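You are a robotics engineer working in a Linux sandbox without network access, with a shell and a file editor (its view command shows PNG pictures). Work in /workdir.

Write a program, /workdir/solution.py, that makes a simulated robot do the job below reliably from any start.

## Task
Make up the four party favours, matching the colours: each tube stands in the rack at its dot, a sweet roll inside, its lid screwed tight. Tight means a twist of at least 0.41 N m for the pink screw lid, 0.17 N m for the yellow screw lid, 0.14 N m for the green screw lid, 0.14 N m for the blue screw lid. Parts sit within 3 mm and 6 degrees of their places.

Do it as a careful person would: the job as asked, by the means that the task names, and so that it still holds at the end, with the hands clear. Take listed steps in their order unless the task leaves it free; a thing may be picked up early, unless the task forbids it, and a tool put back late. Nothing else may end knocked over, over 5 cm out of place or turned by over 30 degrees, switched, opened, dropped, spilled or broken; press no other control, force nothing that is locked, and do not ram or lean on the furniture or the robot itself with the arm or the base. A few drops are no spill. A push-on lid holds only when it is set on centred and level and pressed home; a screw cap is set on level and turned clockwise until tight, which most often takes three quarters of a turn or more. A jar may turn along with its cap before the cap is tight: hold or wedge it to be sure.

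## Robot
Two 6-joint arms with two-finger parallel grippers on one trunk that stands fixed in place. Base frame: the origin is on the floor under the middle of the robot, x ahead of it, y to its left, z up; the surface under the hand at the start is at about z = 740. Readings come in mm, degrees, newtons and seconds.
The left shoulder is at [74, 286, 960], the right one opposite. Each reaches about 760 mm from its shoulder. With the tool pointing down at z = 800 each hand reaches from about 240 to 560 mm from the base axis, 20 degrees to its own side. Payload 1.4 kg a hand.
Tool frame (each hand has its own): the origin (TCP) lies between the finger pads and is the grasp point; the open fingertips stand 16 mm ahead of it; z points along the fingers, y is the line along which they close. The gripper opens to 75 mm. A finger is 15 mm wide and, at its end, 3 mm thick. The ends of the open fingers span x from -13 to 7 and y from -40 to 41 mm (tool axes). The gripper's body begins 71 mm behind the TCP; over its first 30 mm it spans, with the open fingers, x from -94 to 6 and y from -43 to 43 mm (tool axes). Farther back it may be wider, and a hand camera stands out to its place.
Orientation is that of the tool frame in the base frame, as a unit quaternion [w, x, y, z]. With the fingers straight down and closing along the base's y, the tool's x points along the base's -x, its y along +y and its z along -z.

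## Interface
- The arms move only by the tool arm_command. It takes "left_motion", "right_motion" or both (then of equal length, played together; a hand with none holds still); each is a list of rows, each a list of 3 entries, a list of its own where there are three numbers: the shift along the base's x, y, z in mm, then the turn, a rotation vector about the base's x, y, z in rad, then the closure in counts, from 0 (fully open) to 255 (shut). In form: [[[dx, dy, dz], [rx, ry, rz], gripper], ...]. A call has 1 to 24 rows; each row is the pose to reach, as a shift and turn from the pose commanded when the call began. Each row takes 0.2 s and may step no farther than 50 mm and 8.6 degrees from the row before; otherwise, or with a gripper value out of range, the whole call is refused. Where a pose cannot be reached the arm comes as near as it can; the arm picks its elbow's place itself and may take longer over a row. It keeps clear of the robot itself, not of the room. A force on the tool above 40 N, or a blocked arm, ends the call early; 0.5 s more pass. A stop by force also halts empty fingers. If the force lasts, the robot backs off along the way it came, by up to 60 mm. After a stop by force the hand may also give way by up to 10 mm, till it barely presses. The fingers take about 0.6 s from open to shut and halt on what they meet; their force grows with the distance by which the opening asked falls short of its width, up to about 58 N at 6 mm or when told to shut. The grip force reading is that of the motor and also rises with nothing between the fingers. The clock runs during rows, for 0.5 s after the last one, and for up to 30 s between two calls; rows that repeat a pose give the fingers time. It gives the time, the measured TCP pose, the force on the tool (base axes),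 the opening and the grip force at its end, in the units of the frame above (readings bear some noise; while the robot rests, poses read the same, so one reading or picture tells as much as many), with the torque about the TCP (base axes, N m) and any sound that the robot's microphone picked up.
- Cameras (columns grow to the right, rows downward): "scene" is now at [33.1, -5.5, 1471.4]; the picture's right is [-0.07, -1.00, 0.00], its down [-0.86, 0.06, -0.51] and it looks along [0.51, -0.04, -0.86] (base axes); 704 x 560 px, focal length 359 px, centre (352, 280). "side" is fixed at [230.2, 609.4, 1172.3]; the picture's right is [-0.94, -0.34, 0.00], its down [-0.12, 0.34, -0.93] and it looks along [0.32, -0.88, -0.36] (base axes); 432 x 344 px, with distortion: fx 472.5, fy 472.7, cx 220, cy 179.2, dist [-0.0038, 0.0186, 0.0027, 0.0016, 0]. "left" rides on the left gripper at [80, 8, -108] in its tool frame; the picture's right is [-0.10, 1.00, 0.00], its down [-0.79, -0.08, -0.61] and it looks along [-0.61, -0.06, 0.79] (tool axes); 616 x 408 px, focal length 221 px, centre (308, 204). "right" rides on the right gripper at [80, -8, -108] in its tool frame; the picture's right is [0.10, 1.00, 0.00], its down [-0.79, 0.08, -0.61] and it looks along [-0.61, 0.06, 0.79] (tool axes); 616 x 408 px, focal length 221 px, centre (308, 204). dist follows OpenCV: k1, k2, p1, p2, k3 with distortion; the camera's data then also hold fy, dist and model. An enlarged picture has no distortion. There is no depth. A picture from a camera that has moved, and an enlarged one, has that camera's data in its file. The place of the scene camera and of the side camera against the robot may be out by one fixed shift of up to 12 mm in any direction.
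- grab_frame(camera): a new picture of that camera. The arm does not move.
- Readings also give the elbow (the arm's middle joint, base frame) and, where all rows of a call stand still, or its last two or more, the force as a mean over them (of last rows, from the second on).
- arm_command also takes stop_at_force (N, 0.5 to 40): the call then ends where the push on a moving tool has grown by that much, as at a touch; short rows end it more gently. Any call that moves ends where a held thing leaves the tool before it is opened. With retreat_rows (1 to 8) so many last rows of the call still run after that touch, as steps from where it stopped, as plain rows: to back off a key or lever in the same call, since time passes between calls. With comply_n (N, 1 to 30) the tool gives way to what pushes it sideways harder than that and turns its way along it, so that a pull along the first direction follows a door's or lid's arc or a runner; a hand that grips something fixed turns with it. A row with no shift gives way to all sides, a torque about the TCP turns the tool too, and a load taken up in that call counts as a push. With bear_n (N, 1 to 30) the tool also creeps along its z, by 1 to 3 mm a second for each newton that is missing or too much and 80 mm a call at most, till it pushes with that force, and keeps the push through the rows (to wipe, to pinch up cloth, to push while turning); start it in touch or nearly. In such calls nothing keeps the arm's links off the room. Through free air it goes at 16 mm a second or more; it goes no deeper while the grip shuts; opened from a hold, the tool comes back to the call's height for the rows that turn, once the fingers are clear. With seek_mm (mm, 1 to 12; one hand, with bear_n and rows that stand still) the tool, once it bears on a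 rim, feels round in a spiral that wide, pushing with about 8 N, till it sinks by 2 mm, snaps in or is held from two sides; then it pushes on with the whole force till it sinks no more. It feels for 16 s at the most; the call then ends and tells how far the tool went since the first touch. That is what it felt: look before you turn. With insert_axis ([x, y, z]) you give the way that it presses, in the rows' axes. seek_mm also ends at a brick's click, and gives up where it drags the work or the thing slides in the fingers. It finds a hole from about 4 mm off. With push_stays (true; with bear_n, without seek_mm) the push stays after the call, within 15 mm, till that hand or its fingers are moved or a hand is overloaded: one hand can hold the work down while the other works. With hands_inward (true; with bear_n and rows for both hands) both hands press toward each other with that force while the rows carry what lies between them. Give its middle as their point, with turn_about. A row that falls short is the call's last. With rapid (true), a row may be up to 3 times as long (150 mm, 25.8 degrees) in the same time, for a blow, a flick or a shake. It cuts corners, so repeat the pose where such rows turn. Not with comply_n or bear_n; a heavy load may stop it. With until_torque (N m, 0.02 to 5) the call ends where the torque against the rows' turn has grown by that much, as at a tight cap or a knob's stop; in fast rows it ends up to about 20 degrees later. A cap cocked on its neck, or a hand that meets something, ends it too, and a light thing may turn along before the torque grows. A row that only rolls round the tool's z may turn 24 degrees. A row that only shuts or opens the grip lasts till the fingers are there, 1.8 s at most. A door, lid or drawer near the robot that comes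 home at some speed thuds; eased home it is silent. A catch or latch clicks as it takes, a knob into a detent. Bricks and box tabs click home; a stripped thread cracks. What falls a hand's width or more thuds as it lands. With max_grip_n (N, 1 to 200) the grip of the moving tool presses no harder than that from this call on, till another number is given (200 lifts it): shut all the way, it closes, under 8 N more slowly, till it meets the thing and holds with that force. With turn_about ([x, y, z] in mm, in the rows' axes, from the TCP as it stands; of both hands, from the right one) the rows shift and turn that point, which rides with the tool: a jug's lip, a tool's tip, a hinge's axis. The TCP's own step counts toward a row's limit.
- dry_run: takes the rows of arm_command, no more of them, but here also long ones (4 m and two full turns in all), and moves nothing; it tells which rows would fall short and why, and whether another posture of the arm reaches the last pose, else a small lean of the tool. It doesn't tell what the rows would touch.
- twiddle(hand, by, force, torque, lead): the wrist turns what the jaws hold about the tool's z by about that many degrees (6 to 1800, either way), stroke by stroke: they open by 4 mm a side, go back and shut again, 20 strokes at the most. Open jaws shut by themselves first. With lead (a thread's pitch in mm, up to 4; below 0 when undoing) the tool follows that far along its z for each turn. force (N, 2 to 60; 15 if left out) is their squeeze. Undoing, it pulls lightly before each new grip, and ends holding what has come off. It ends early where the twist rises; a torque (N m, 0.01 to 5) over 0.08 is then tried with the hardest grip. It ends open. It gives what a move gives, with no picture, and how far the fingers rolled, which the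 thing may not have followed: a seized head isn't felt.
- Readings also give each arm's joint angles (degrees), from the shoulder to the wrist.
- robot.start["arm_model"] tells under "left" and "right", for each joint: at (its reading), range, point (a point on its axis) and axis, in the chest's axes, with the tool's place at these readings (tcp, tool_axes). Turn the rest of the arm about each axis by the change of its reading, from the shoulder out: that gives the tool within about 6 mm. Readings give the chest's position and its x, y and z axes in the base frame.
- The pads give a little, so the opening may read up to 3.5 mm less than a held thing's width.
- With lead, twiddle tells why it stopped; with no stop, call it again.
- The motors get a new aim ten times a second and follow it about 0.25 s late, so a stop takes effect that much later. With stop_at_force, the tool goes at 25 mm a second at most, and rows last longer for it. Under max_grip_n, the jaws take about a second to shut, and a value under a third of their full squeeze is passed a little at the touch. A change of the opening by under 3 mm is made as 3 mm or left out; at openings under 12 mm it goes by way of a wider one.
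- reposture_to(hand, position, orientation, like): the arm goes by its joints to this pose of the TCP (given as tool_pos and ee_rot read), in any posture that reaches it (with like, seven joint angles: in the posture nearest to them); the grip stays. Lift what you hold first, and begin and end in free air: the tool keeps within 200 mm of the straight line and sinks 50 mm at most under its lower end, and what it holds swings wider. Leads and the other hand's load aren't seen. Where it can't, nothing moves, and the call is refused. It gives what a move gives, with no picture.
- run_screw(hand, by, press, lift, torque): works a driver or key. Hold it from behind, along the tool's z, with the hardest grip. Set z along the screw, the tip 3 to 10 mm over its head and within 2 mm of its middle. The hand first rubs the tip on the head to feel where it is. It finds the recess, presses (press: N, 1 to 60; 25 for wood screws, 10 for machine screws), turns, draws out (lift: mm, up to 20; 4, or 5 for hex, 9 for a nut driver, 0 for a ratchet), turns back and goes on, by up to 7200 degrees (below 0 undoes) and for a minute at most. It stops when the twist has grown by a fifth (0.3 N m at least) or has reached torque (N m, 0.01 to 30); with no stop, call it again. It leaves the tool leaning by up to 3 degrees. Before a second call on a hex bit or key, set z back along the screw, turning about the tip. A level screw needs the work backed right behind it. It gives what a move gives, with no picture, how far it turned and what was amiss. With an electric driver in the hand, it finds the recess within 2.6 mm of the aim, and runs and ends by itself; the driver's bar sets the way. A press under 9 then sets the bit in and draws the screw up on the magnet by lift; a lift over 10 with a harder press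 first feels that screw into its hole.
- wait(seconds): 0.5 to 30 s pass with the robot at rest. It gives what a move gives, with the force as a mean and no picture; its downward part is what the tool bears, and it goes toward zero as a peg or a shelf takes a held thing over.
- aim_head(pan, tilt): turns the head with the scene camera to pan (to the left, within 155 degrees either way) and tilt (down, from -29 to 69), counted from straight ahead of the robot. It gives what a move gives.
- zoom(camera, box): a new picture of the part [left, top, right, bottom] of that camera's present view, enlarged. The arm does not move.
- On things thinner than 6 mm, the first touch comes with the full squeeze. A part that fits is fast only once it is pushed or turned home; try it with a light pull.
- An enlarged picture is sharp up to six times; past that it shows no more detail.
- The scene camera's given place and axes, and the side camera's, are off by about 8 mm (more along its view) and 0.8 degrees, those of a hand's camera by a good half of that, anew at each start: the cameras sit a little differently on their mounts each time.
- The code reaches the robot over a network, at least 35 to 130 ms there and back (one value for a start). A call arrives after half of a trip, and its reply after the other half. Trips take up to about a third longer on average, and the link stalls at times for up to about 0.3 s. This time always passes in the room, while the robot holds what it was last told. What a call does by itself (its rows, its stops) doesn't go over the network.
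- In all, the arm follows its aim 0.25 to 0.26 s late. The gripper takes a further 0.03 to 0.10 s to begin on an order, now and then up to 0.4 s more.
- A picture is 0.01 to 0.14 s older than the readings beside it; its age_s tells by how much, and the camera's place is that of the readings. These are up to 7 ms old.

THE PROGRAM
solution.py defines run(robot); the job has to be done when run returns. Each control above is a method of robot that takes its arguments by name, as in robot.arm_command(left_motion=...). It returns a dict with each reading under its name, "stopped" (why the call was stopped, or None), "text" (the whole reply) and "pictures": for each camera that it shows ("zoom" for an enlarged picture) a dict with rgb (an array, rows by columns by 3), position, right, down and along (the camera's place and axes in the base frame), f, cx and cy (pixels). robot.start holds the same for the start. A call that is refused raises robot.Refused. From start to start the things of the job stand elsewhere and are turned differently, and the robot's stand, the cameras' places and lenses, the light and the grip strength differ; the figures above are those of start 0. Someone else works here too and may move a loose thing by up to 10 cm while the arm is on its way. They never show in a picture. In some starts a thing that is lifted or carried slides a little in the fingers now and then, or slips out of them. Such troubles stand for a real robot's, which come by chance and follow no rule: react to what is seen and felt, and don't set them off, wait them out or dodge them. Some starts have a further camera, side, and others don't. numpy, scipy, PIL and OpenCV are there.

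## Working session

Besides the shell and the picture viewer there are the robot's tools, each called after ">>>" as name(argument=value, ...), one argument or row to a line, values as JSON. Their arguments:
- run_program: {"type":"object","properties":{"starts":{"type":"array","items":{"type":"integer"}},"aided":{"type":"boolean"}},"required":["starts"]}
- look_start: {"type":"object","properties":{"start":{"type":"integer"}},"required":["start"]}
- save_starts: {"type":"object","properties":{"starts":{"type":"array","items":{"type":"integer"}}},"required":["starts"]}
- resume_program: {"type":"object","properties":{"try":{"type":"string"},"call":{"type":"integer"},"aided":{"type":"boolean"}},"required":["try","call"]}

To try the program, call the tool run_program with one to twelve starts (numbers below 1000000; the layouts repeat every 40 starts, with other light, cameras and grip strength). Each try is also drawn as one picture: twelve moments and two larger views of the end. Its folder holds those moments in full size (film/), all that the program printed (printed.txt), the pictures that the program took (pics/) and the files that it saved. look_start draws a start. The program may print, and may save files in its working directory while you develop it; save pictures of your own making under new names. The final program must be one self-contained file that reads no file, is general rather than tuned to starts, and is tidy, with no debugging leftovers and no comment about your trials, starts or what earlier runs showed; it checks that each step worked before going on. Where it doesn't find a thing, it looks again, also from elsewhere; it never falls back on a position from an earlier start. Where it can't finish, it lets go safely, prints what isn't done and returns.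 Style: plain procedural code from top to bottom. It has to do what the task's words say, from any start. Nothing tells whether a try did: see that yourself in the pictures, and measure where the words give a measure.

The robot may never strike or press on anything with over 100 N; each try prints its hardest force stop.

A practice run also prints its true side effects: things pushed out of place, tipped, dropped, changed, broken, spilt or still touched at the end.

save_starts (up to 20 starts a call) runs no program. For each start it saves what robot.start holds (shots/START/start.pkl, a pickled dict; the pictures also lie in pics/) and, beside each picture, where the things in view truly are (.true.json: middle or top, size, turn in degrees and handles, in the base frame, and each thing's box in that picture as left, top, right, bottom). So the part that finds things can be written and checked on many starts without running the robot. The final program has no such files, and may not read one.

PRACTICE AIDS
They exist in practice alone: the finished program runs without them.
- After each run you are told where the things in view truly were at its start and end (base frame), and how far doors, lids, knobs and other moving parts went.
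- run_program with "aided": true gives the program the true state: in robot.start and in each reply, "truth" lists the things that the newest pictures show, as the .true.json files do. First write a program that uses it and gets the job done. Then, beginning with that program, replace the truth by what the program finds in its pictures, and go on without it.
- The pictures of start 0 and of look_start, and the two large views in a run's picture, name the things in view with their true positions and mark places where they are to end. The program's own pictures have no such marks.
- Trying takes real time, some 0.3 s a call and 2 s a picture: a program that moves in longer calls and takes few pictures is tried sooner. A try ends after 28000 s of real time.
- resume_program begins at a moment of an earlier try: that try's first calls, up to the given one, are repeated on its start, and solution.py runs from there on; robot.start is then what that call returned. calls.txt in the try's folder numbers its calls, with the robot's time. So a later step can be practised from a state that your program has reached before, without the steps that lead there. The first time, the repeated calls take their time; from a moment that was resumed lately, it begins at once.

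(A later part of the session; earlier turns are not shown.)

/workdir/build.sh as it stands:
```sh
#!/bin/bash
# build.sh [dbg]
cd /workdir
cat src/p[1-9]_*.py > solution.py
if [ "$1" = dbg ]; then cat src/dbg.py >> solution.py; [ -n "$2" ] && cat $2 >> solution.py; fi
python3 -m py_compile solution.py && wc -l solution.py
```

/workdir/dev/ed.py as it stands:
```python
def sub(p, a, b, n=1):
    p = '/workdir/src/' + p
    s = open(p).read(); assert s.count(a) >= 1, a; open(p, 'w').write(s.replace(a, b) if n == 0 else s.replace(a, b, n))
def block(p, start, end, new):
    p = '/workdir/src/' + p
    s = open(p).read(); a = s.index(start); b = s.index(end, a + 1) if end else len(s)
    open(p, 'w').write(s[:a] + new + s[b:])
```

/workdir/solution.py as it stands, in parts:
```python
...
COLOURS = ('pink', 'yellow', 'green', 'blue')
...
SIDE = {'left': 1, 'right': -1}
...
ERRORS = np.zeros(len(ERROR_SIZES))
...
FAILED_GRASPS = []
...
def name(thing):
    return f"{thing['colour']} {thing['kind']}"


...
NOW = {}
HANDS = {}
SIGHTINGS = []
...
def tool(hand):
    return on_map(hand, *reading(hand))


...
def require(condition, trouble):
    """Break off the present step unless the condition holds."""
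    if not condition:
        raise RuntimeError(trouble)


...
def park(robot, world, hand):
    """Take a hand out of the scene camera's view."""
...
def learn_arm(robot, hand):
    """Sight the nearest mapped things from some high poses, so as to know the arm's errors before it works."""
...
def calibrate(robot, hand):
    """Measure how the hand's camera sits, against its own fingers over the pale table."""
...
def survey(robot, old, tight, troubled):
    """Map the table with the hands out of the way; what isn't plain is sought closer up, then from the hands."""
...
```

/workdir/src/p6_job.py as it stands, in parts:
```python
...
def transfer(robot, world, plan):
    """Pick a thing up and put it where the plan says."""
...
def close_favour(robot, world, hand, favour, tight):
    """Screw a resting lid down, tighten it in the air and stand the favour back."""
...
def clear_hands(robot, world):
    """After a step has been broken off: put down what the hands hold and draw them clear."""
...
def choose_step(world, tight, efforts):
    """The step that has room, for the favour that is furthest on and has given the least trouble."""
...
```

View /workdir/dev/m.png

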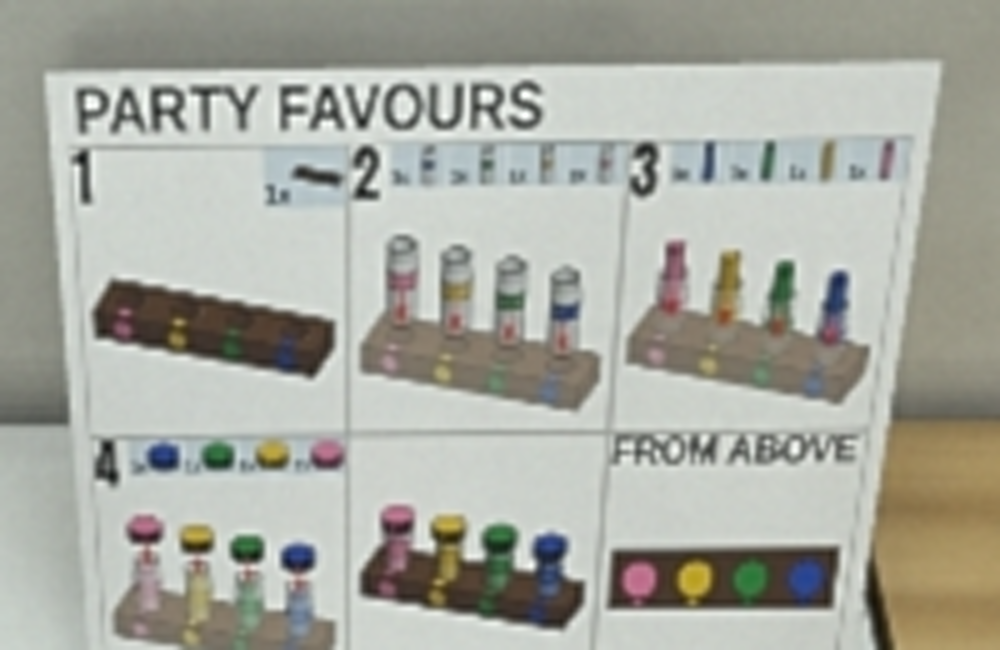

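```bash
cd /workdir/dev; grep -il 'crack' ../runs/02[568]*/log.txt; grep -h -o -i 'heard.*\|sound.*' ../runs/028*/log.txt | sort | uniq -c | head; cat > /tmp/e.py <<'EOF'
from ed import *
block('p6_job.py', 'def run(robot):', None, '''def undone(world, tight):
    return [colour for colour in COLOURS if colour not in tight or 'racked' not in world['parts'][colour]]


def get_ready(robot):
    """Measure the hands' cameras, take the hands out of the way and face the table."""
    for hand in sorted(SIDE, key=lambda hand: abs(tool(hand)[0][1])):
        calibrate(robot, hand)
        park(robot, None, hand)
    NOW.update(robot.aim_head(pan=0, tilt=60))
    NOW['scene'] = robot.grab_frame(camera='scene')['pictures']['scene']


def run(robot):
    for record in (NOW, SIGHTINGS, FAILED_GRASPS):
        record.clear()
    NOW.update(robot.start)
    ERRORS[:] = 0
    for hand in SIDE:
        HANDS[hand] = {'closure': 0, 'load': None, 'width': 0, 'origin': None, 'beside': False, 'mount': np.zeros(6)}

    troubles = (RuntimeError, ValueError, cv2.error, robot.Refused)
    world, tight, efforts, troubled, fruitless = None, set(), dict.fromkeys(COLOURS, 0), False, 0
    for _ in range(70):
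        plan = None
        try:
            if 'scene' not in NOW:
                get_ready(robot)
            clear_hands(robot, world)
            world, troubled = survey(robot, world, tight, troubled), False
            if not SIGHTINGS:
                for hand in SIDE:
                    learn_arm(robot, hand)
            plan = choose_step(world, tight, efforts)
            fruitless = 0 if plan else fruitless + 1
            if fruitless > 2 or not undone(world, tight):
                break
            require(plan, 'no step can be taken')
            efforts[plan['colour']] += 1
            if 'screw' in plan:
                close_favour(robot, world, plan['hand'], plan['screw'], tight)
            else:
                transfer(robot, world, plan)
        except troubles as trouble:
            print(f'{trouble}; looking again')
            troubled = True
            if plan and 'thing' in plan:
                FAILED_GRASPS.extend((name(plan['thing']), plan[end]) for end in ('start', 'end'))

    with contextlib.suppress(*troubles):
        clear_hands(robot, world)
    missing = undone(world, tight)
    print('Not finished: ' + ', '.join(missing) if missing else 'All four favours are tight and stand in the rack.')
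''')
EOF
PYTHONPATH=. python3 /tmp/e.py; cd ..; ./build.sh; python3 -m pyflakes solution.py 2>&1 | head; awk 'length>130' solution.py | wc -l; python3 - <<'EOF'
import ast,re,collections
s=open('/workdir/solution.py').read(); t=ast.parse(s)
names=collections.Counter(n.id for n in ast.walk(t) if isinstance(n,ast.Name) and isinstance(n.ctx,ast.Load))
for n in t.body:
    if isinstance(n,ast.FunctionDef) and not names[n.name]: print('unused fn',n.name)
    if isinstance(n,ast.Assign):
        for x in n.targets:
            if isinstance(x,ast.Name) and not names[x.id]: print('unused const',x.id)
for f in ast.walk(t):
    if isinstance(f,ast.FunctionDef):
        used={n.id for n in ast.walk(f) if isinstance(n,ast.Name) and isinstance(n.ctx,ast.Load)}
        for a in f.args.args:
            if a.arg not in used: print('unused arg',f.name,a.arg)
        for n in ast.walk(f):
            if isinstance(n,ast.Name) and isinstance(n.ctx,ast.Store) and n.id not in used and n.id!='_': print('unused var',f.name,n.id)
print(re.findall(r'open\(|truth|pickle|print\(',s))
EOF
```

```text
1601 solution.py
python3.13: No module named pyflakes
0
unused fn run
['print(', 'print(']
```

>>> run_program(
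  starts=[1006,1007,1008,1009,1010,1011,1012,1013,1019,1021,1025,1039],
)

```text
start 1006: the program ran to its end; ended at 1287 s after 809 calls; force stops 0; side effects: none; picture: runs/029_start1006/film.png
truly, at the start (base frame, mm): brown favour rack middle [665.0, -114.0, 757.0], turned -73.0 degrees; pink banded tube middle [386.0, 2.0, 785.0], turned -10.0 degrees; pink sweet roll middle [530.0, -237.0, 778.0], turned -15.0 degrees; yellow banded tube middle [532.0, 134.0, 785.0], turned 16.0 degrees; yellow sweet roll middle [379.0, -250.0, 778.0], turned 161.0 degrees; green banded tube middle [411.0, 115.0, 785.0], turned -50.0 degrees; green sweet roll middle [546.0, -69.0, 778.0], turned -146.0 degrees; blue banded tube middle [553.0, 76.0, 785.0], turned -98.0 degrees; blue sweet roll middle [515.0, -304.0, 778.0], turned 64.0 degrees; pink screw lid middle [493.0, -177.0, 749.0], turned -79.0 degrees; yellow screw lid middle [479.0, -33.0, 749.0], turned 151.0 degrees; green screw lid middle [458.0, -271.0, 749.0], turned -114.0 degrees; blue screw lid middle [418.0, -153.0, 749.0], turned 24.0 degrees; pink soap box middle [458.0, 210.0, 756.0], turned -90.0 degrees; blue yo-yo box middle [443.0, 305.0, 758.0], turned -90.0 degrees; green crayon box middle [563.0, 275.0, 753.0], turned -90.0 degrees
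truly, at the end (base frame, mm): brown favour rack middle [665.0, -114.0, 757.0], turned -73.0 degrees; pink banded tube middle [637.0, -20.0, 793.0], turned -77.0 degrees; pink sweet roll middle [637.0, -18.0, 790.0], turned -49.0 degrees; yellow banded tube middle [655.0, -83.0, 793.0], turned 158.0 degrees; yellow sweet roll middle [653.0, -85.0, 790.0], turned 100.0 degrees; green banded tube middle [674.0, -146.0, 793.0], turned -122.0 degrees; green sweet roll middle [672.0, -147.0, 790.0], turned 168.0 degrees; blue banded tube middle [693.0, -210.0, 793.0], turned -166.0 degrees; blue sweet roll middle [694.0, -211.0, 790.0], turned 91.0 degrees; pink screw lid middle [637.0, -20.0, 832.0], turned 78.0 degrees; yellow screw lid middle [655.0, -83.0, 832.0], turned -151.0 degrees; green screw lid middle [674.0, -146.0, 832.0], turned 41.0 degrees; blue screw lid middle [693.0, -210.0, 832.0], turned 150.0 degrees; brown shipping box back bottom flap middle [447.0, 485.0, 751.0], turned to 0.0 degrees (shut 90.0, open 0.0); brown shipping box right bottom flap middle [451.0, 455.0, 744.0], turned to -0.0 degrees (shut 90.0, open 0.0); blue yo-yo box middle [443.0, 305.0, 758.0], turned -90.0 degrees
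truly, parts that move: brown shipping box right bottom flap turns from 90 (shut) to 0 (open) degrees: -0 at the start, -0 to -0 on the way, -0 at the end; brown shipping box back bottom flap turns from 90 (shut) to 0 (open) degrees: 0 at the start, 0 to 0 on the way, 0 at the end
the blue lid isn't where it was; looking again
All four favours are tight and stand in the rack.

start 1007: the program ran to its end; ended at 1323 s after 859 calls; force stops 0; side effects: none; picture: runs/029_start1007/film.png
truly, at the start (base frame, mm): brown favour rack middle [627.0, -31.0, 757.0], turned -85.0 degrees; pink banded tube middle [348.0, 107.0, 785.0], turned 175.0 degrees; pink sweet roll middle [651.0, -212.0, 778.0], turned 128.0 degrees; yellow banded tube middle [491.0, 237.0, 785.0], turned -95.0 degrees; yellow sweet roll middle [404.0, -250.0, 778.0], turned -27.0 degrees; green banded tube middle [428.0, 159.0, 785.0], turned -29.0 degrees; green sweet roll middle [538.0, -141.0, 778.0], turned 19.0 degrees; blue banded tube middle [462.0, 87.0, 785.0], turned 143.0 degrees; blue sweet roll middle [440.0, -192.0, 778.0], turned 79.0 degrees; pink screw lid middle [479.0, -107.0, 749.0], turned -100.0 degrees; yellow screw lid middle [533.0, -8.0, 749.0], turned -117.0 degrees; green screw lid middle [382.0, -37.0, 749.0], turned 104.0 degrees; blue screw lid middle [453.0, 1.0, 749.0], turned -157.0 degrees; pink soap box middle [408.0, 260.0, 756.0], turned -90.0 degrees; blue yo-yo box middle [393.0, 355.0, 758.0], turned -90.0 degrees; green crayon box middle [513.0, 325.0, 753.0], turned -90.0 degrees
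truly, at the end (base frame, mm): brown favour rack middle [627.0, -31.0, 757.0], turned -85.0 degrees; pink banded tube middle [619.0, 66.0, 793.0], turned 92.0 degrees; pink sweet roll middle [620.0, 65.0, 790.0], turned 80.0 degrees; yellow banded tube middle [624.0, 0.0, 793.0], turned -144.0 degrees; yellow sweet roll middle [625.0, -1.0, 790.0], turned -51.0 degrees; green banded tube middle [630.0, -65.0, 793.0], turned -140.0 degrees; green sweet roll middle [630.0, -67.0, 790.0], turned -57.0 degrees; blue banded tube middle [637.0, -130.0, 793.0], turned 38.0 degrees; blue sweet roll middle [639.0, -132.0, 790.0], turned 12.0 degrees; pink screw lid middle [619.0, 66.0, 832.0], turned 16.0 degrees; yellow screw lid middle [624.0, 0.0, 832.0], turned 15.0 degrees; green screw lid middle [630.0, -65.0, 832.0], turned 161.0 degrees; blue screw lid middle [637.0, -130.0, 832.0], turned -69.0 degrees; blue yo-yo box middle [393.0, 355.0, 758.0], turned -90.0 degrees; brown shipping box right bottom flap middle [401.0, 505.0, 744.0], turned to -0.0 degrees (shut 90.0, open 0.0); brown shipping box back bottom flap middle [397.0, 535.0, 751.0], turned to 0.0 degrees (shut 90.0, open 0.0)
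truly, parts that move: brown shipping box right bottom flap turns from 90 (shut) to 0 (open) degrees: -0 at the start, -0 to -0 on the way, -0 at the end; brown shipping box back bottom flap turns from 90 (shut) to 0 (open) degrees: 0 at the start, 0 to 0 on the way, 0 at the end
All four favours are tight and stand in the rack.

start 1008: the program ran to its end; ended at 1332 s after 860 calls; force stops 0; side effects: none; picture: runs/029_start1008/film.png
truly, at the start (base frame, mm): brown favour rack middle [613.0, -181.0, 757.0], turned 90.0 degrees; pink banded tube middle [435.0, 7.0, 785.0], turned -43.0 degrees; pink sweet roll middle [426.0, -217.0, 778.0], turned 163.0 degrees; yellow banded tube middle [518.0, 158.0, 785.0], turned 110.0 degrees; yellow sweet roll middle [410.0, -300.0, 778.0], turned -27.0 degrees; green banded tube middle [440.0, 76.0, 785.0], turned 97.0 degrees; green sweet roll middle [475.0, -246.0, 778.0], turned 84.0 degrees; blue banded tube middle [535.0, 45.0, 785.0], turned -130.0 degrees; blue sweet roll middle [365.0, -192.0, 778.0], turned -34.0 degrees; pink screw lid middle [511.0, -169.0, 749.0], turned -91.0 degrees; yellow screw lid middle [511.0, -87.0, 749.0], turned -56.0 degrees; green screw lid middle [406.0, -101.0, 749.0], turned 105.0 degrees; blue screw lid middle [367.0, 24.0, 749.0], turned -115.0 degrees; pink soap box middle [408.0, 210.0, 756.0], turned -90.0 degrees; blue yo-yo box middle [393.0, 305.0, 758.0], turned -90.0 degrees; green crayon box middle [513.0, 275.0, 753.0], turned -90.0 degrees
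truly, at the end (base frame, mm): brown favour rack middle [613.0, -181.0, 757.0], turned 90.0 degrees; pink banded tube middle [614.0, -280.0, 793.0], turned -147.0 degrees; pink sweet roll middle [614.0, -278.0, 790.0], turned 76.0 degrees; yellow banded tube middle [614.0, -215.0, 793.0], turned -104.0 degrees; yellow sweet roll middle [614.0, -214.0, 790.0], turned -157.0 degrees; green banded tube middle [614.0, -148.0, 793.0], turned -70.0 degrees; green sweet roll middle [612.0, -148.0, 790.0], turned -46.0 degrees; blue banded tube middle [613.0, -82.0, 793.0], turned 155.0 degrees; blue sweet roll middle [611.0, -82.0, 790.0], turned -96.0 degrees; pink screw lid middle [614.0, -280.0, 832.0], turned -18.0 degrees; yellow screw lid middle [614.0, -215.0, 832.0], turned -65.0 degrees; green screw lid middle [614.0, -148.0, 832.0], turned 142.0 degrees; blue screw lid middle [613.0, -82.0, 832.0], turned -20.0 degrees; brown shipping box back bottom flap middle [397.0, 485.0, 751.0], turned to 0.0 degrees (shut 90.0, open 0.0); brown shipping box right bottom flap middle [401.0, 455.0, 744.0], turned to -0.0 degrees (shut 90.0, open 0.0); blue yo-yo box middle [393.0, 305.0, 758.0], turned -90.0 degrees
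truly, parts that move: brown shipping box back bottom flap turns from 90 (shut) to 0 (open) degrees: 0 at the start, 0 to 0 on the way, 0 at the end; brown shipping box right bottom flap turns from 90 (shut) to 0 (open) degrees: -0 at the start, -0 to -0 on the way, -0 at the end
the yellow lid isn't where it was; looking again
All four favours are tight and stand in the rack.

start 1009: the program ran to its end; ended at 1291 s after 838 calls; force stops 0; side effects: none; picture: runs/029_start1009/film.png
truly, at the start (base frame, mm): brown favour rack middle [597.0, -78.0, 757.0], turned -89.0 degrees; pink banded tube middle [370.0, 27.0, 785.0], turned -119.0 degrees; pink sweet roll middle [438.0, -277.0, 778.0], turned 74.0 degrees; yellow banded tube middle [569.0, 162.0, 785.0], turned 26.0 degrees; yellow sweet roll middle [394.0, -233.0, 778.0], turned -170.0 degrees; green banded tube middle [430.0, 132.0, 785.0], turned -163.0 degrees; green sweet roll middle [520.0, -208.0, 778.0], turned -55.0 degrees; blue banded tube middle [489.0, 105.0, 785.0], turned -7.0 degrees; blue sweet roll middle [343.0, -293.0, 778.0], turned 49.0 degrees; pink screw lid middle [500.0, -66.0, 749.0], turned -96.0 degrees; yellow screw lid middle [497.0, 27.0, 749.0], turned 180.0 degrees; green screw lid middle [493.0, -284.0, 749.0], turned -22.0 degrees; blue screw lid middle [417.0, -81.0, 749.0], turned 147.0 degrees; pink soap box middle [408.0, 210.0, 756.0], turned -90.0 degrees; blue yo-yo box middle [393.0, 305.0, 758.0], turned -90.0 degrees; green crayon box middle [513.0, 275.0, 753.0], turned -90.0 degrees
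truly, at the end (base frame, mm): brown favour rack middle [597.0, -78.0, 757.0], turned -89.0 degrees; pink banded tube middle [594.0, 20.0, 793.0], turned -180.0 degrees; pink sweet roll middle [592.0, 19.0, 790.0], turned 63.0 degrees; yellow banded tube middle [597.0, -46.0, 793.0], turned -81.0 degrees; yellow sweet roll middle [595.0, -47.0, 790.0], turned 155.0 degrees; green banded tube middle [598.0, -112.0, 793.0], turned 74.0 degrees; green sweet roll middle [599.0, -113.0, 790.0], turned -141.0 degrees; blue banded tube middle [598.0, -178.0, 793.0], turned -111.0 degrees; blue sweet roll middle [599.0, -177.0, 790.0], turned -18.0 degrees; pink screw lid middle [594.0, 20.0, 832.0], turned 56.0 degrees; yellow screw lid middle [597.0, -46.0, 832.0], turned -71.0 degrees; green screw lid middle [598.0, -112.0, 832.0], turned 84.0 degrees; blue screw lid middle [598.0, -178.0, 832.0], turned -112.0 degrees; brown shipping box back bottom flap middle [397.0, 485.0, 751.0], turned to 0.0 degrees (shut 90.0, open 0.0); brown shipping box right bottom flap middle [401.0, 455.0, 744.0], turned to -0.0 degrees (shut 90.0, open 0.0); blue yo-yo box middle [393.0, 305.0, 758.0], turned -90.0 degrees
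truly, parts that move: brown shipping box back bottom flap turns from 90 (shut) to 0 (open) degrees: 0 at the start, 0 to 0 on the way, 0 at the end; brown shipping box right bottom flap turns from 90 (shut) to 0 (open) degrees: -0 at the start, -0 to -0 on the way, -0 at the end
All four favours are tight and stand in the rack.

start 1010: the program ran to its end; ended at 1311 s after 805 calls; force stops 0; side effects: none; picture: runs/029_start1010/film.png
truly, at the start (base frame, mm): brown favour rack middle [478.0, -142.0, 757.0], turned -95.0 degrees; pink banded tube middle [323.0, 60.0, 785.0], turned -49.0 degrees; pink sweet roll middle [488.0, -311.0, 778.0], turned 148.0 degrees; yellow banded tube middle [385.0, 65.0, 785.0], turned -108.0 degrees; yellow sweet roll middle [374.0, -281.0, 778.0], turned -138.0 degrees; green banded tube middle [488.0, 172.0, 785.0], turned 170.0 degrees; green sweet roll middle [403.0, -233.0, 778.0], turned -86.0 degrees; blue banded tube middle [453.0, 44.0, 785.0], turned -77.0 degrees; blue sweet roll middle [259.0, -313.0, 778.0], turned 145.0 degrees; pink screw lid middle [372.0, -149.0, 749.0], turned -100.0 degrees; yellow screw lid middle [383.0, -74.0, 749.0], turned -96.0 degrees; green screw lid middle [265.0, -220.0, 749.0], turned -53.0 degrees; blue screw lid middle [280.0, -121.0, 749.0], turned -51.0 degrees; blue yo-yo box middle [293.0, 305.0, 758.0], turned -90.0 degrees; brown shipping box right bottom flap middle [301.0, 455.0, 744.0], turned to -0.0 degrees (shut 90.0, open 0.0); brown shipping box back bottom flap middle [297.0, 485.0, 751.0], turned to 0.0 degrees (shut 90.0, open 0.0)
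truly, at the end (base frame, mm): brown favour rack middle [478.0, -142.0, 757.0], turned -95.0 degrees; pink banded tube middle [488.0, -44.0, 793.0], turned -128.0 degrees; pink sweet roll middle [489.0, -42.0, 790.0], turned -150.0 degrees; yellow banded tube middle [482.0, -109.0, 793.0], turned 129.0 degrees; yellow sweet roll middle [484.0, -109.0, 790.0], turned 143.0 degrees; green banded tube middle [475.0, -176.0, 793.0], turned 84.0 degrees; green sweet roll middle [476.0, -175.0, 790.0], turned -102.0 degrees; blue banded tube middle [470.0, -241.0, 793.0], turned 161.0 degrees; blue sweet roll middle [467.0, -241.0, 790.0], turned -179.0 degrees; pink screw lid middle [488.0, -44.0, 832.0], turned 33.0 degrees; yellow screw lid middle [482.0, -109.0, 832.0], turned -27.0 degrees; green screw lid middle [475.0, -176.0, 832.0], turned 137.0 degrees; blue screw lid middle [470.0, -241.0, 832.0], turned 31.0 degrees; brown shipping box back bottom flap middle [297.0, 485.0, 751.0], turned to 0.0 degrees (shut 90.0, open 0.0); blue yo-yo box middle [293.0, 305.0, 758.0], turned -90.0 degrees; brown shipping box back wall middle [383.0, 485.0, 751.0], turned to 178.0 degrees (shut 90.0, open 0.0)
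truly, parts that move: brown shipping box right bottom flap turns from 90 (shut) to 0 (open) degrees: -0 at the start, -0 to -0 on the way, -0 at the end; brown shipping box back bottom flap turns from 90 (shut) to 0 (open) degrees: 0 at the start, 0 to 0 on the way, 0 at the end; brown shipping box back wall turns from 90 (shut) to 0 (open) degrees: 178 at the start, 178 to 178 on the way, 178 at the end
All four favours are tight and stand in the rack.

start 1011: the program ran to its end; ended at 1318 s after 880 calls; force stops 0; side effects: none; picture: runs/029_start1011/film.png
truly, at the start (base frame, mm): brown favour rack middle [607.0, -4.0, 757.0], turned 82.0 degrees; pink banded tube middle [388.0, 41.0, 785.0], turned -162.0 degrees; pink sweet roll middle [547.0, -253.0, 778.0], turned 168.0 degrees; yellow banded tube middle [511.0, 168.0, 785.0], turned 74.0 degrees; yellow sweet roll middle [377.0, -251.0, 778.0], turned -163.0 degrees; green banded tube middle [447.0, 130.0, 785.0], turned 24.0 degrees; green sweet roll middle [496.0, -188.0, 778.0], turned -98.0 degrees; blue banded tube middle [485.0, 65.0, 785.0], turned 172.0 degrees; blue sweet roll middle [471.0, -240.0, 778.0], turned -109.0 degrees; pink screw lid middle [506.0, -91.0, 749.0], turned -114.0 degrees; yellow screw lid middle [503.0, 0.0, 749.0], turned -58.0 degrees; green screw lid middle [430.0, -104.0, 749.0], turned -115.0 degrees; blue screw lid middle [316.0, -42.0, 749.0], turned 68.0 degrees; pink soap box middle [408.0, 260.0, 756.0], turned -90.0 degrees; blue yo-yo box middle [393.0, 355.0, 758.0], turned -90.0 degrees; green crayon box middle [513.0, 325.0, 753.0], turned -90.0 degrees
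truly, at the end (base frame, mm): brown favour rack middle [607.0, -4.0, 757.0], turned 82.0 degrees; pink banded tube middle [593.0, -103.0, 793.0], turned 92.0 degrees; pink sweet roll middle [594.0, -101.0, 790.0], turned 72.0 degrees; yellow banded tube middle [603.0, -38.0, 793.0], turned 2.0 degrees; yellow sweet roll middle [601.0, -38.0, 790.0], turned 171.0 degrees; green banded tube middle [612.0, 28.0, 793.0], turned -41.0 degrees; green sweet roll middle [612.0, 29.0, 790.0], turned -68.0 degrees; blue banded tube middle [622.0, 93.0, 793.0], turned 136.0 degrees; blue sweet roll middle [622.0, 92.0, 790.0], turned -105.0 degrees; pink screw lid middle [593.0, -103.0, 832.0], turned 16.0 degrees; yellow screw lid middle [603.0, -38.0, 832.0], turned 38.0 degrees; green screw lid middle [612.0, 28.0, 832.0], turned 25.0 degrees; blue screw lid middle [622.0, 93.0, 832.0], turned -64.0 degrees; blue yo-yo box middle [393.0, 355.0, 758.0], turned -90.0 degrees; brown shipping box right bottom flap middle [401.0, 505.0, 744.0], turned to -0.0 degrees (shut 90.0, open 0.0); brown shipping box back bottom flap middle [397.0, 535.0, 751.0], turned to 0.0 degrees (shut 90.0, open 0.0)
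truly, parts that move: brown shipping box right bottom flap turns from 90 (shut) to 0 (open) degrees: -0 at the start, -0 to -0 on the way, -0 at the end; brown shipping box back bottom flap turns from 90 (shut) to 0 (open) degrees: 0 at the start, 0 to 0 on the way, 0 at the end
All four favours are tight and stand in the rack.

start 1012: the program ran to its end; ended at 1168 s after 743 calls; force stops 0; side effects: none; picture: runs/029_start1012/film.png
truly, at the start (base frame, mm): brown favour rack middle [582.0, 3.0, 757.0], turned -88.0 degrees; pink banded tube middle [361.0, 108.0, 785.0], turned -34.0 degrees; pink sweet roll middle [489.0, -146.0, 778.0], turned 41.0 degrees; yellow banded tube middle [467.0, 202.0, 785.0], turned -10.0 degrees; yellow sweet roll middle [392.0, -161.0, 778.0], turned -35.0 degrees; green banded tube middle [381.0, 230.0, 785.0], turned -61.0 degrees; green sweet roll middle [495.0, -52.0, 778.0], turned -11.0 degrees; blue banded tube middle [425.0, 111.0, 785.0], turned -111.0 degrees; blue sweet roll middle [308.0, -226.0, 778.0], turned -91.0 degrees; pink screw lid middle [411.0, -101.0, 749.0], turned -83.0 degrees; yellow screw lid middle [478.0, 20.0, 749.0], turned -105.0 degrees; green screw lid middle [393.0, 11.0, 749.0], turned 38.0 degrees; blue screw lid middle [314.0, -46.0, 749.0], turned -25.0 degrees; pink soap box middle [358.0, 310.0, 756.0], turned -90.0 degrees; blue yo-yo box middle [343.0, 405.0, 758.0], turned -90.0 degrees; green crayon box middle [463.0, 375.0, 753.0], turned -90.0 degrees
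truly, at the end (base frame, mm): brown favour rack middle [582.0, 3.0, 757.0], turned -88.0 degrees; pink banded tube middle [579.0, 101.0, 793.0], turned -23.0 degrees; pink sweet roll middle [578.0, 102.0, 790.0], turned 87.0 degrees; yellow banded tube middle [582.0, 35.0, 793.0], turned -59.0 degrees; yellow sweet roll middle [580.0, 37.0, 790.0], turned -46.0 degrees; green banded tube middle [584.0, -30.0, 793.0], turned -148.0 degrees; green sweet roll middle [583.0, -28.0, 790.0], turned -72.0 degrees; blue banded tube middle [586.0, -96.0, 793.0], turned 176.0 degrees; blue sweet roll middle [585.0, -94.0, 790.0], turned -92.0 degrees; pink screw lid middle [579.0, 101.0, 832.0], turned 178.0 degrees; yellow screw lid middle [582.0, 35.0, 832.0], turned 113.0 degrees; green screw lid middle [584.0, -30.0, 832.0], turned 155.0 degrees; blue screw lid middle [586.0, -96.0, 832.0], turned 107.0 degrees; blue yo-yo box middle [343.0, 405.0, 758.0], turned -90.0 degrees; pink soap box middle [358.0, 310.0, 756.0], turned -90.0 degrees; brown shipping box right bottom flap middle [351.0, 555.0, 744.0], turned to -0.0 degrees (shut 90.0, open 0.0)
truly, parts that move: brown shipping box right bottom flap turns from 90 (shut) to 0 (open) degrees: -0 at the start, -0 to -0 on the way, -0 at the end
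All four favours are tight and stand in the rack.

start 1013: the program ran to its end; ended at 1410 s after 915 calls; force stops 0; side effects: none; picture: runs/029_start1013/film.png
truly, at the start (base frame, mm): brown favour rack middle [646.0, 41.0, 757.0], turned 79.0 degrees; pink banded tube middle [436.0, 60.0, 785.0], turned 149.0 degrees; pink sweet roll middle [682.0, -194.0, 778.0], turned 131.0 degrees; yellow banded tube middle [495.0, 230.0, 785.0], turned 161.0 degrees; yellow sweet roll middle [460.0, -110.0, 778.0], turned -119.0 degrees; green banded tube middle [396.0, 233.0, 785.0], turned 138.0 degrees; green sweet roll middle [531.0, -211.0, 778.0], turned 111.0 degrees; blue banded tube middle [458.0, 153.0, 785.0], turned 37.0 degrees; blue sweet roll middle [453.0, -181.0, 778.0], turned 153.0 degrees; pink screw lid middle [564.0, -140.0, 749.0], turned -80.0 degrees; yellow screw lid middle [523.0, 76.0, 749.0], turned 130.0 degrees; green screw lid middle [458.0, -15.0, 749.0], turned -176.0 degrees; blue screw lid middle [389.0, -31.0, 749.0], turned -167.0 degrees; blue yo-yo box middle [443.0, 405.0, 758.0], turned -90.0 degrees; brown shipping box back bottom flap middle [447.0, 585.0, 751.0], turned to 0.0 degrees (shut 90.0, open 0.0); pink soap box middle [458.0, 310.0, 756.0], turned -90.0 degrees
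truly, at the end (base frame, mm): brown favour rack middle [646.0, 41.0, 757.0], turned 79.0 degrees; pink banded tube middle [629.0, -57.0, 793.0], turned 98.0 degrees; pink sweet roll middle [629.0, -58.0, 790.0], turned 130.0 degrees; yellow banded tube middle [640.0, 8.0, 793.0], turned 80.0 degrees; yellow sweet roll middle [638.0, 9.0, 790.0], turned -163.0 degrees; green banded tube middle [654.0, 73.0, 793.0], turned 25.0 degrees; green sweet roll middle [654.0, 75.0, 790.0], turned 72.0 degrees; blue banded tube middle [665.0, 137.0, 793.0], turned -67.0 degrees; blue sweet roll middle [666.0, 138.0, 790.0], turned 84.0 degrees; pink screw lid middle [629.0, -57.0, 832.0], turned 141.0 degrees; yellow screw lid middle [640.0, 8.0, 832.0], turned 169.0 degrees; green screw lid middle [654.0, 73.0, 832.0], turned -85.0 degrees; blue screw lid middle [665.0, 137.0, 832.0], turned -31.0 degrees; blue yo-yo box middle [443.0, 405.0, 758.0], turned -90.0 degrees; pink soap box middle [458.0, 310.0, 756.0], turned -90.0 degrees; brown shipping box right bottom flap middle [451.0, 555.0, 744.0], turned to -0.0 degrees (shut 90.0, open 0.0)
truly, parts that move: brown shipping box back bottom flap turns from 90 (shut) to 0 (open) degrees: 0 at the start, 0 to 0 on the way, 0 at the end; brown shipping box right bottom flap turns from 90 (shut) to 0 (open) degrees: -0 at the start, -0 to -0 on the way, -0 at the end
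All four favours are tight and stand in the rack.

start 1019: the program ran to its end; ended at 1225 s after 805 calls; force stops 0; side effects: none; picture: runs/029_start1019/film.png
truly, at the start (base frame, mm): brown favour rack middle [528.0, 12.0, 757.0], turned 98.0 degrees; pink banded tube middle [358.0, 234.0, 785.0], turned -154.0 degrees; pink sweet roll middle [509.0, -171.0, 778.0], turned -19.0 degrees; yellow banded tube middle [489.0, 255.0, 785.0], turned -78.0 degrees; yellow sweet roll middle [405.0, -74.0, 778.0], turned 2.0 degrees; green banded tube middle [319.0, 296.0, 785.0], turned -88.0 degrees; green sweet roll middle [317.0, -56.0, 778.0], turned -159.0 degrees; blue banded tube middle [470.0, 195.0, 785.0], turned -72.0 degrees; blue sweet roll middle [271.0, -137.0, 778.0], turned 102.0 degrees; pink screw lid middle [411.0, 130.0, 749.0], turned -72.0 degrees; yellow screw lid middle [398.0, 27.0, 749.0], turned -82.0 degrees; green screw lid middle [308.0, 4.0, 749.0], turned 12.0 degrees; blue screw lid middle [333.0, 142.0, 749.0], turned -58.0 degrees; pink soap box middle [308.0, 360.0, 756.0], turned -90.0 degrees; green crayon box middle [413.0, 425.0, 753.0], turned -90.0 degrees; blue yo-yo box middle [293.0, 455.0, 758.0], turned -90.0 degrees
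truly, at the end (base frame, mm): brown favour rack middle [528.0, 12.0, 757.0], turned 98.0 degrees; pink banded tube middle [543.0, -86.0, 793.0], turned 119.0 degrees; pink sweet roll middle [543.0, -83.0, 790.0], turned -70.0 degrees; yellow banded tube middle [534.0, -21.0, 793.0], turned -88.0 degrees; yellow sweet roll middle [536.0, -22.0, 790.0], turned 40.0 degrees; green banded tube middle [524.0, 45.0, 793.0], turned 162.0 degrees; green sweet roll middle [522.0, 43.0, 790.0], turned 152.0 degrees; blue banded tube middle [514.0, 110.0, 793.0], turned 178.0 degrees; blue sweet roll middle [515.0, 111.0, 790.0], turned 41.0 degrees; pink screw lid middle [543.0, -86.0, 832.0], turned 102.0 degrees; yellow screw lid middle [534.0, -21.0, 832.0], turned 148.0 degrees; green screw lid middle [524.0, 45.0, 832.0], turned 143.0 degrees; blue screw lid middle [514.0, 110.0, 832.0], turned 25.0 degrees; blue yo-yo box middle [293.0, 455.0, 758.0], turned -90.0 degrees; pink soap box middle [308.0, 360.0, 756.0], turned -90.0 degrees; yellow ribbon spool middle [400.0, -542.0, 771.0], turned 176.0 degrees
All four favours are tight and stand in the rack.

start 1021: the program ran to its end; ended at 1171 s after 759 calls; force stops 0; side effects: none; picture: runs/029_start1021/film.png
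truly, at the start (base frame, mm): brown favour rack middle [582.0, -74.0, 757.0], turned 76.0 degrees; pink banded tube middle [354.0, 6.0, 785.0], turned -159.0 degrees; pink sweet roll middle [426.0, -188.0, 778.0], turned 131.0 degrees; yellow banded tube middle [479.0, 146.0, 785.0], turned -60.0 degrees; yellow sweet roll middle [349.0, -206.0, 778.0], turned 119.0 degrees; green banded tube middle [363.0, 125.0, 785.0], turned 162.0 degrees; green sweet roll middle [471.0, -197.0, 778.0], turned 169.0 degrees; blue banded tube middle [427.0, 87.0, 785.0], turned -89.0 degrees; blue sweet roll middle [417.0, -134.0, 778.0], turned 60.0 degrees; pink screw lid middle [472.0, -127.0, 749.0], turned -99.0 degrees; yellow screw lid middle [475.0, -22.0, 749.0], turned 180.0 degrees; green screw lid middle [361.0, -79.0, 749.0], turned -109.0 degrees; blue screw lid middle [347.0, -147.0, 749.0], turned 89.0 degrees; blue yo-yo box middle [343.0, 355.0, 758.0], turned -90.0 degrees; brown shipping box back bottom flap middle [347.0, 535.0, 751.0], turned to 0.0 degrees (shut 90.0, open 0.0); pink soap box middle [358.0, 260.0, 756.0], turned -90.0 degrees
truly, at the end (base frame, mm): brown favour rack middle [582.0, -74.0, 757.0], turned 76.0 degrees; pink banded tube middle [559.0, -170.0, 793.0], turned 82.0 degrees; pink sweet roll middle [559.0, -173.0, 790.0], turned 15.0 degrees; yellow banded tube middle [575.0, -106.0, 793.0], turned -113.0 degrees; yellow sweet roll middle [575.0, -105.0, 790.0], turned 127.0 degrees; green banded tube middle [591.0, -42.0, 793.0], turned 56.0 degrees; green sweet roll middle [590.0, -42.0, 790.0], turned 100.0 degrees; blue banded tube middle [606.0, 21.0, 793.0], turned 167.0 degrees; blue sweet roll middle [604.0,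 20.0, 790.0], turned -20.0 degrees; pink screw lid middle [559.0, -170.0, 832.0], turned -28.0 degrees; yellow screw lid middle [575.0, -106.0, 832.0], turned -42.0 degrees; green screw lid middle [591.0, -42.0, 832.0], turned -11.0 degrees; blue screw lid middle [606.0, 21.0, 832.0], turned -148.0 degrees; blue yo-yo box middle [343.0, 355.0, 758.0], turned -90.0 degrees; brown shipping box back bottom flap middle [347.0, 535.0, 751.0], turned to 0.0 degrees (shut 90.0, open 0.0); pink soap box middle [358.0, 260.0, 756.0], turned -90.0 degrees
truly, parts that move: brown shipping box back bottom flap turns from 90 (shut) to 0 (open) degrees: 0 at the start, 0 to 0 on the way, 0 at the end; brown shipping box right bottom flap turns from 90 (shut) to 0 (open) degrees: -0 at the start, -0 to -0 on the way, -0 at the end
All four favours are tight and stand in the rack.

start 1025: the program ran to its end; ended at 1437 s after 886 calls; force stops 0; side effects: none; picture: runs/029_start1025/film.png
truly, at the start (base frame, mm): brown favour rack middle [635.0, -32.0, 757.0], turned 88.0 degrees; pink banded tube middle [341.0, 42.0, 785.0], turned -177.0 degrees; pink sweet roll middle [440.0, -146.0, 778.0], turned 122.0 degrees; yellow banded tube middle [529.0, 133.0, 785.0], turned -68.0 degrees; yellow sweet roll middle [352.0, -170.0, 778.0], turned -109.0 degrees; green banded tube middle [411.0, 151.0, 785.0], turned 135.0 degrees; green sweet roll middle [501.0, -107.0, 778.0], turned 25.0 degrees; blue banded tube middle [535.0, 22.0, 785.0], turned 10.0 degrees; blue sweet roll middle [408.0, -198.0, 778.0], turned 161.0 degrees; pink screw lid middle [514.0, -41.0, 749.0], turned -73.0 degrees; yellow screw lid middle [478.0, 28.0, 749.0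], turned -90.0 degrees; green screw lid middle [352.0, -96.0, 749.0], turned -122.0 degrees; blue screw lid middle [400.0, 60.0, 749.0], turned -108.0 degrees; pink soap box middle [408.0, 310.0, 756.0], turned -90.0 degrees; blue yo-yo box middle [393.0, 405.0, 758.0], turned -90.0 degrees; green crayon box middle [513.0, 375.0, 753.0], turned -90.0 degrees
truly, at the end (base frame, mm): brown favour rack middle [635.0, -33.0, 757.0], turned 88.0 degrees; pink banded tube middle [632.0, -131.0, 793.0], turned 57.0 degrees; pink sweet roll middle [634.0, -131.0, 790.0], turned 23.0 degrees; yellow banded tube middle [634.0, -66.0, 793.0], turned -120.0 degrees; yellow sweet roll middle [631.0, -67.0, 790.0], turned -124.0 degrees; green banded tube middle [637.0, 0.0, 793.0], turned 46.0 degrees; green sweet roll middle [636.0, 1.0, 790.0], turned -28.0 degrees; blue banded tube middle [639.0, 66.0, 793.0], turned -90.0 degrees; blue sweet roll middle [640.0, 65.0, 790.0], turned 110.0 degrees; pink screw lid middle [632.0, -131.0, 832.0], turned -12.0 degrees; yellow screw lid middle [633.0, -66.0, 832.0], turned -154.0 degrees; green screw lid middle [637.0, 0.0, 832.0], turned -8.0 degrees; blue screw lid middle [639.0, 66.0, 832.0], turned -15.0 degrees; blue yo-yo box middle [393.0, 405.0, 758.0], turned -90.0 degrees; pink soap box middle [408.0, 310.0, 756.0], turned -90.0 degrees; brown shipping box right bottom flap middle [401.0, 555.0, 744.0], turned to -0.0 degrees (shut 90.0, open 0.0)
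truly, parts that move: brown shipping box right bottom flap turns from 90 (shut) to 0 (open) degrees: -0 at the start, -0 to -0 on the way, -0 at the end
All four favours are tight and stand in the rack.

start 1039: the program ran to its end; ended at 1372 s after 895 calls; force stops 0; side effects: none; picture: runs/029_start1039/film.png
truly, at the start (base frame, mm): brown favour rack middle [681.0, -10.0, 757.0], turned -100.0 degrees; pink banded tube middle [573.0, 220.0, 785.0], turned -87.0 degrees; pink sweet roll middle [482.0, -57.0, 778.0], turned 37.0 degrees; yellow banded tube middle [469.0, 290.0, 785.0], turned -51.0 degrees; yellow sweet roll middle [432.0, -42.0, 778.0], turned -161.0 degrees; green banded tube middle [459.0, 165.0, 785.0], turned 106.0 degrees; green sweet roll middle [553.0, -126.0, 778.0], turned 0.0 degrees; blue banded tube middle [481.0, 96.0, 785.0], turned 119.0 degrees; blue sweet roll middle [410.0, -143.0, 778.0], turned 115.0 degrees; pink screw lid middle [576.0, 2.0, 749.0], turned -87.0 degrees; yellow screw lid middle [559.0, 90.0, 749.0], turned 55.0 degrees; green screw lid middle [462.0, 23.0, 749.0], turned 18.0 degrees; blue screw lid middle [390.0, 99.0, 749.0], turned 58.0 degrees; pink soap box middle [458.0, 360.0, 756.0], turned -90.0 degrees; yellow ribbon spool middle [550.0, -542.0, 771.0], turned 176.0 degrees; blue ribbon spool middle [550.0, -596.0, 771.0], turned 176.0 degrees
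truly, at the end (base frame, mm): brown favour rack middle [681.0, -10.0, 757.0], turned -100.0 degrees; pink banded tube middle [699.0, 86.0, 793.0], turned 174.0 degrees; pink sweet roll middle [700.0, 84.0, 790.0], turned -5.0 degrees; yellow banded tube middle [687.0, 21.0, 793.0], turned 61.0 degrees; yellow sweet roll middle [684.0, 21.0, 790.0], turned 2.0 degrees; green banded tube middle [676.0, -43.0, 793.0], turned -18.0 degrees; green sweet roll middle [676.0, -45.0, 790.0], turned -74.0 degrees; blue banded tube middle [664.0, -108.0, 793.0], turned 11.0 degrees; blue sweet roll middle [662.0, -108.0, 790.0], turned 43.0 degrees; pink screw lid middle [699.0, 86.0, 832.0], turned 50.0 degrees; yellow screw lid middle [687.0, 21.0, 832.0], turned -48.0 degrees; green screw lid middle [676.0, -43.0, 832.0], turned 86.0 degrees; blue screw lid middle [664.0, -108.0, 832.0], turned 142.0 degrees; blue yo-yo box middle [443.0, 455.0, 758.0], turned -90.0 degrees; pink soap box middle [458.0, 360.0, 756.0], turned -90.0 degrees; brown shipping box right bottom flap middle [451.0, 605.0, 744.0], turned to -0.0 degrees (shut 90.0, open 0.0)
truly, parts that move: brown shipping box right bottom flap turns from 90 (shut) to 0 (open) degrees: -0 at the start, -0 to -0 on the way, -0 at the end
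All four favours are tight and stand in the rack.
```

```bash
cd /workdir; cp solution.py bak/solution_final.py; cp -r src bak/src9; ls runs/029_start1006; sed -n '150,153p' runs/029_start1006/calls.txt | cut -c1-330; tail -n 4 runs/029_start*/printed.txt | grep -v '^$' | grep -v 'All four' | tr '\n' ' ' | cut -c1-900; echo
python3 - <<'EOF'
import numpy as np
# rack x, y, yaw; then tube xy and roll xy for pink, yellow, green, blue, as reported at the end of each try
D={1006:((665,-114,-73),[637,-20,637,-18,655,-83,653,-85,674,-146,672,-147,693,-210,694,-211]),
1007:((627,-31,-85),[619,66,620,65,624,0,625,-1,630,-65,630,-67,637,-130,639,-132]),
1008:((613,-181,90),[614,-280,614,-278,614,-215,614,-214,614,-148,612,-148,613,-82,611,-82]),
1009:((597,-78,-89),[594,20,592,19,597,-46,595,-47,598,-112,599,-113,598,-178,599,-177]),
1010:((478,-142,-95),[488,-44,489,-42,482,-109,484,-109,475,-176,476,-175,470,-241,467,-241]),
1011:((607,-4,82),[593,-103,594,-101,603,-38,601,-38,612,28,612,29,622,93,622,92]),
1012:((582,3,-88),[579,101,578,102,582,35,580,37,584,-30,583,-28,586,-96,585,-94]),
1013:((646,41,79),[629,-57,629,-58,640,8,638,9,654,73,654,75,665,137,666,138]),
1019:((528,12,98),[543,-86,543,-83,534,-21,536,-22,524,45,522,43,514,110,515,111]),
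1021:((582,-74,76),[559,-170,559,-173,575,-106,575,-105,591,-42,590,-42,606,21,604,20]),
1025:((635,-33,88),[632,-131,634,-131,634,-66,631,-67,637,0,636,1,639,66,640,65]),
1039:((681,-10,-100),[699,86,700,84,687,21,684,21,676,-43,676,-45,664,-108,662,-108])}
for k,((x,y,a),v) in D.items():
    v=np.array(v,float).reshape(4,2,2); u=np.array([np.cos(np.radians(a)),np.sin(np.radians(a))])
    h=np.array([x,y])+np.outer([-99,-33,33,99],u)
    print(k,'tube-hole',np.linalg.norm(v[:,0]-h,axis=1).round(1),'roll-tube',np.linalg.norm(v[:,1]-v[:,0],axis=1).round(1),'roll-hole',np.linalg.norm(v[:,1]-h,axis=1).round(1))
EOF
python3 - <<'EOF'
import cv2,glob,numpy as np
ims=[]
for d in sorted(glob.glob('/workdir/runs/029_*')):
    f=sorted(glob.glob(d+'/pics/*_zoom.png'),key=lambda f:int(f.split('/')[-1].split('_')[0]))[-2:]
    a,b=(cv2.imread(x) for x in f); im=cv2.resize(np.hstack([a,b])[:330],None,fx=0.33,fy=0.33,interpolation=cv2.INTER_AREA)
    cv2.putText(im,d[-4:],(4,100),0,0.5,(0,0,255),2); ims.append(im)
cv2.imwrite('/workdir/dev/m.png',np.vstack([np.hstack(ims[i:i+3]) for i in range(0,12,3)]))
EOF
```

```text
calls.txt
film
film.png
pics
printed.txt
solution.py
150 231.0 s zoom
151 233.0 s arm_command
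152 234.0 s arm_command
153 234.1 s zoom
==> runs/029_start1006/printed.txt <== the blue lid isn't where it was; looking again ==> runs/029_start1007/printed.txt <== ==> runs/029_start1008/printed.txt <== the yellow lid isn't where it was; looking again ==> runs/029_start1009/printed.txt <== ==> runs/029_start1010/printed.txt <== ==> runs/029_start1011/printed.txt <== ==> runs/029_start1012/printed.txt <== ==> runs/029_start1013/printed.txt <== ==> runs/029_start1019/printed.txt <== ==> runs/029_start1021/printed.txt <== ==> runs/029_start1025/printed.txt <== ==> runs/029_start1039/printed.txt <== 

1006 tube-hole [1.2 0.7 0.8 1.6] roll-tube [2.  2.8 2.2 1.4] roll-hole [1.6 3.5 3.  2.3]
1007 tube-hole [1.7 1.9 1.1 1.4] roll-tube [1.4 1.4 2.  2.8] roll-hole [3.1 3.  3.1 4.1]
1008 tube-hole [1.  1.4 1.  0. ] roll-tube [2. 1. 2. 2.] roll-hole [2.2 1.  1.  2. ]
1009 tube-hole [1.6 1.1 1.1 1.2] roll-tube [2.2 2.2 1.4 1.4] roll-hole [3.8 2.5 2.5 0.3]
1010 tube-hole [1.5 1.1 1.1 0.7] roll-tube [2.2 2.  1.4 3. ] roll-hole [2.7 3.1 0.9 2.4]
1011 tube-hole [1.  1.4 0.8 1.6] roll-tube [2.2 2.  1.  1. ] roll-hole [1.3 1.9 0.5 2.4]
1012 tube-hole [1.  1.5 0.8 0.5] roll-tube [1.4 2.8 2.2 2.2] roll-hole [0.5 1.3 2.  2. ]
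1013 tube-hole [2.1 0.7 1.7 1.2] roll-tube [1.  2.2 2.  1.4] roll-hole [2.6 1.7 2.3 1.1]
1019 tube-hole [1.2 1.4 0.7 0.2] roll-tube [3.  2.2 2.8 1.4] roll-hole [3.3 3.7 2.2 1.2]
1021 tube-hole [1.  1.  1.  1.1] roll-tube [3.  1.  1.  2.2] roll-hole [3.1 1.4 0.  2.8]
1025 tube-hole [1.  0.2 0.8 0.5] roll-tube [2.  3.2 1.4 1.4] roll-hole [2.6 3.  1.  1.8]
1039 tube-hole [1.7 1.5 0.9 0.5] roll-tube [2.2 3.  2.  2. ] roll-hole [3.9 3.1 2.6 1.9]
```

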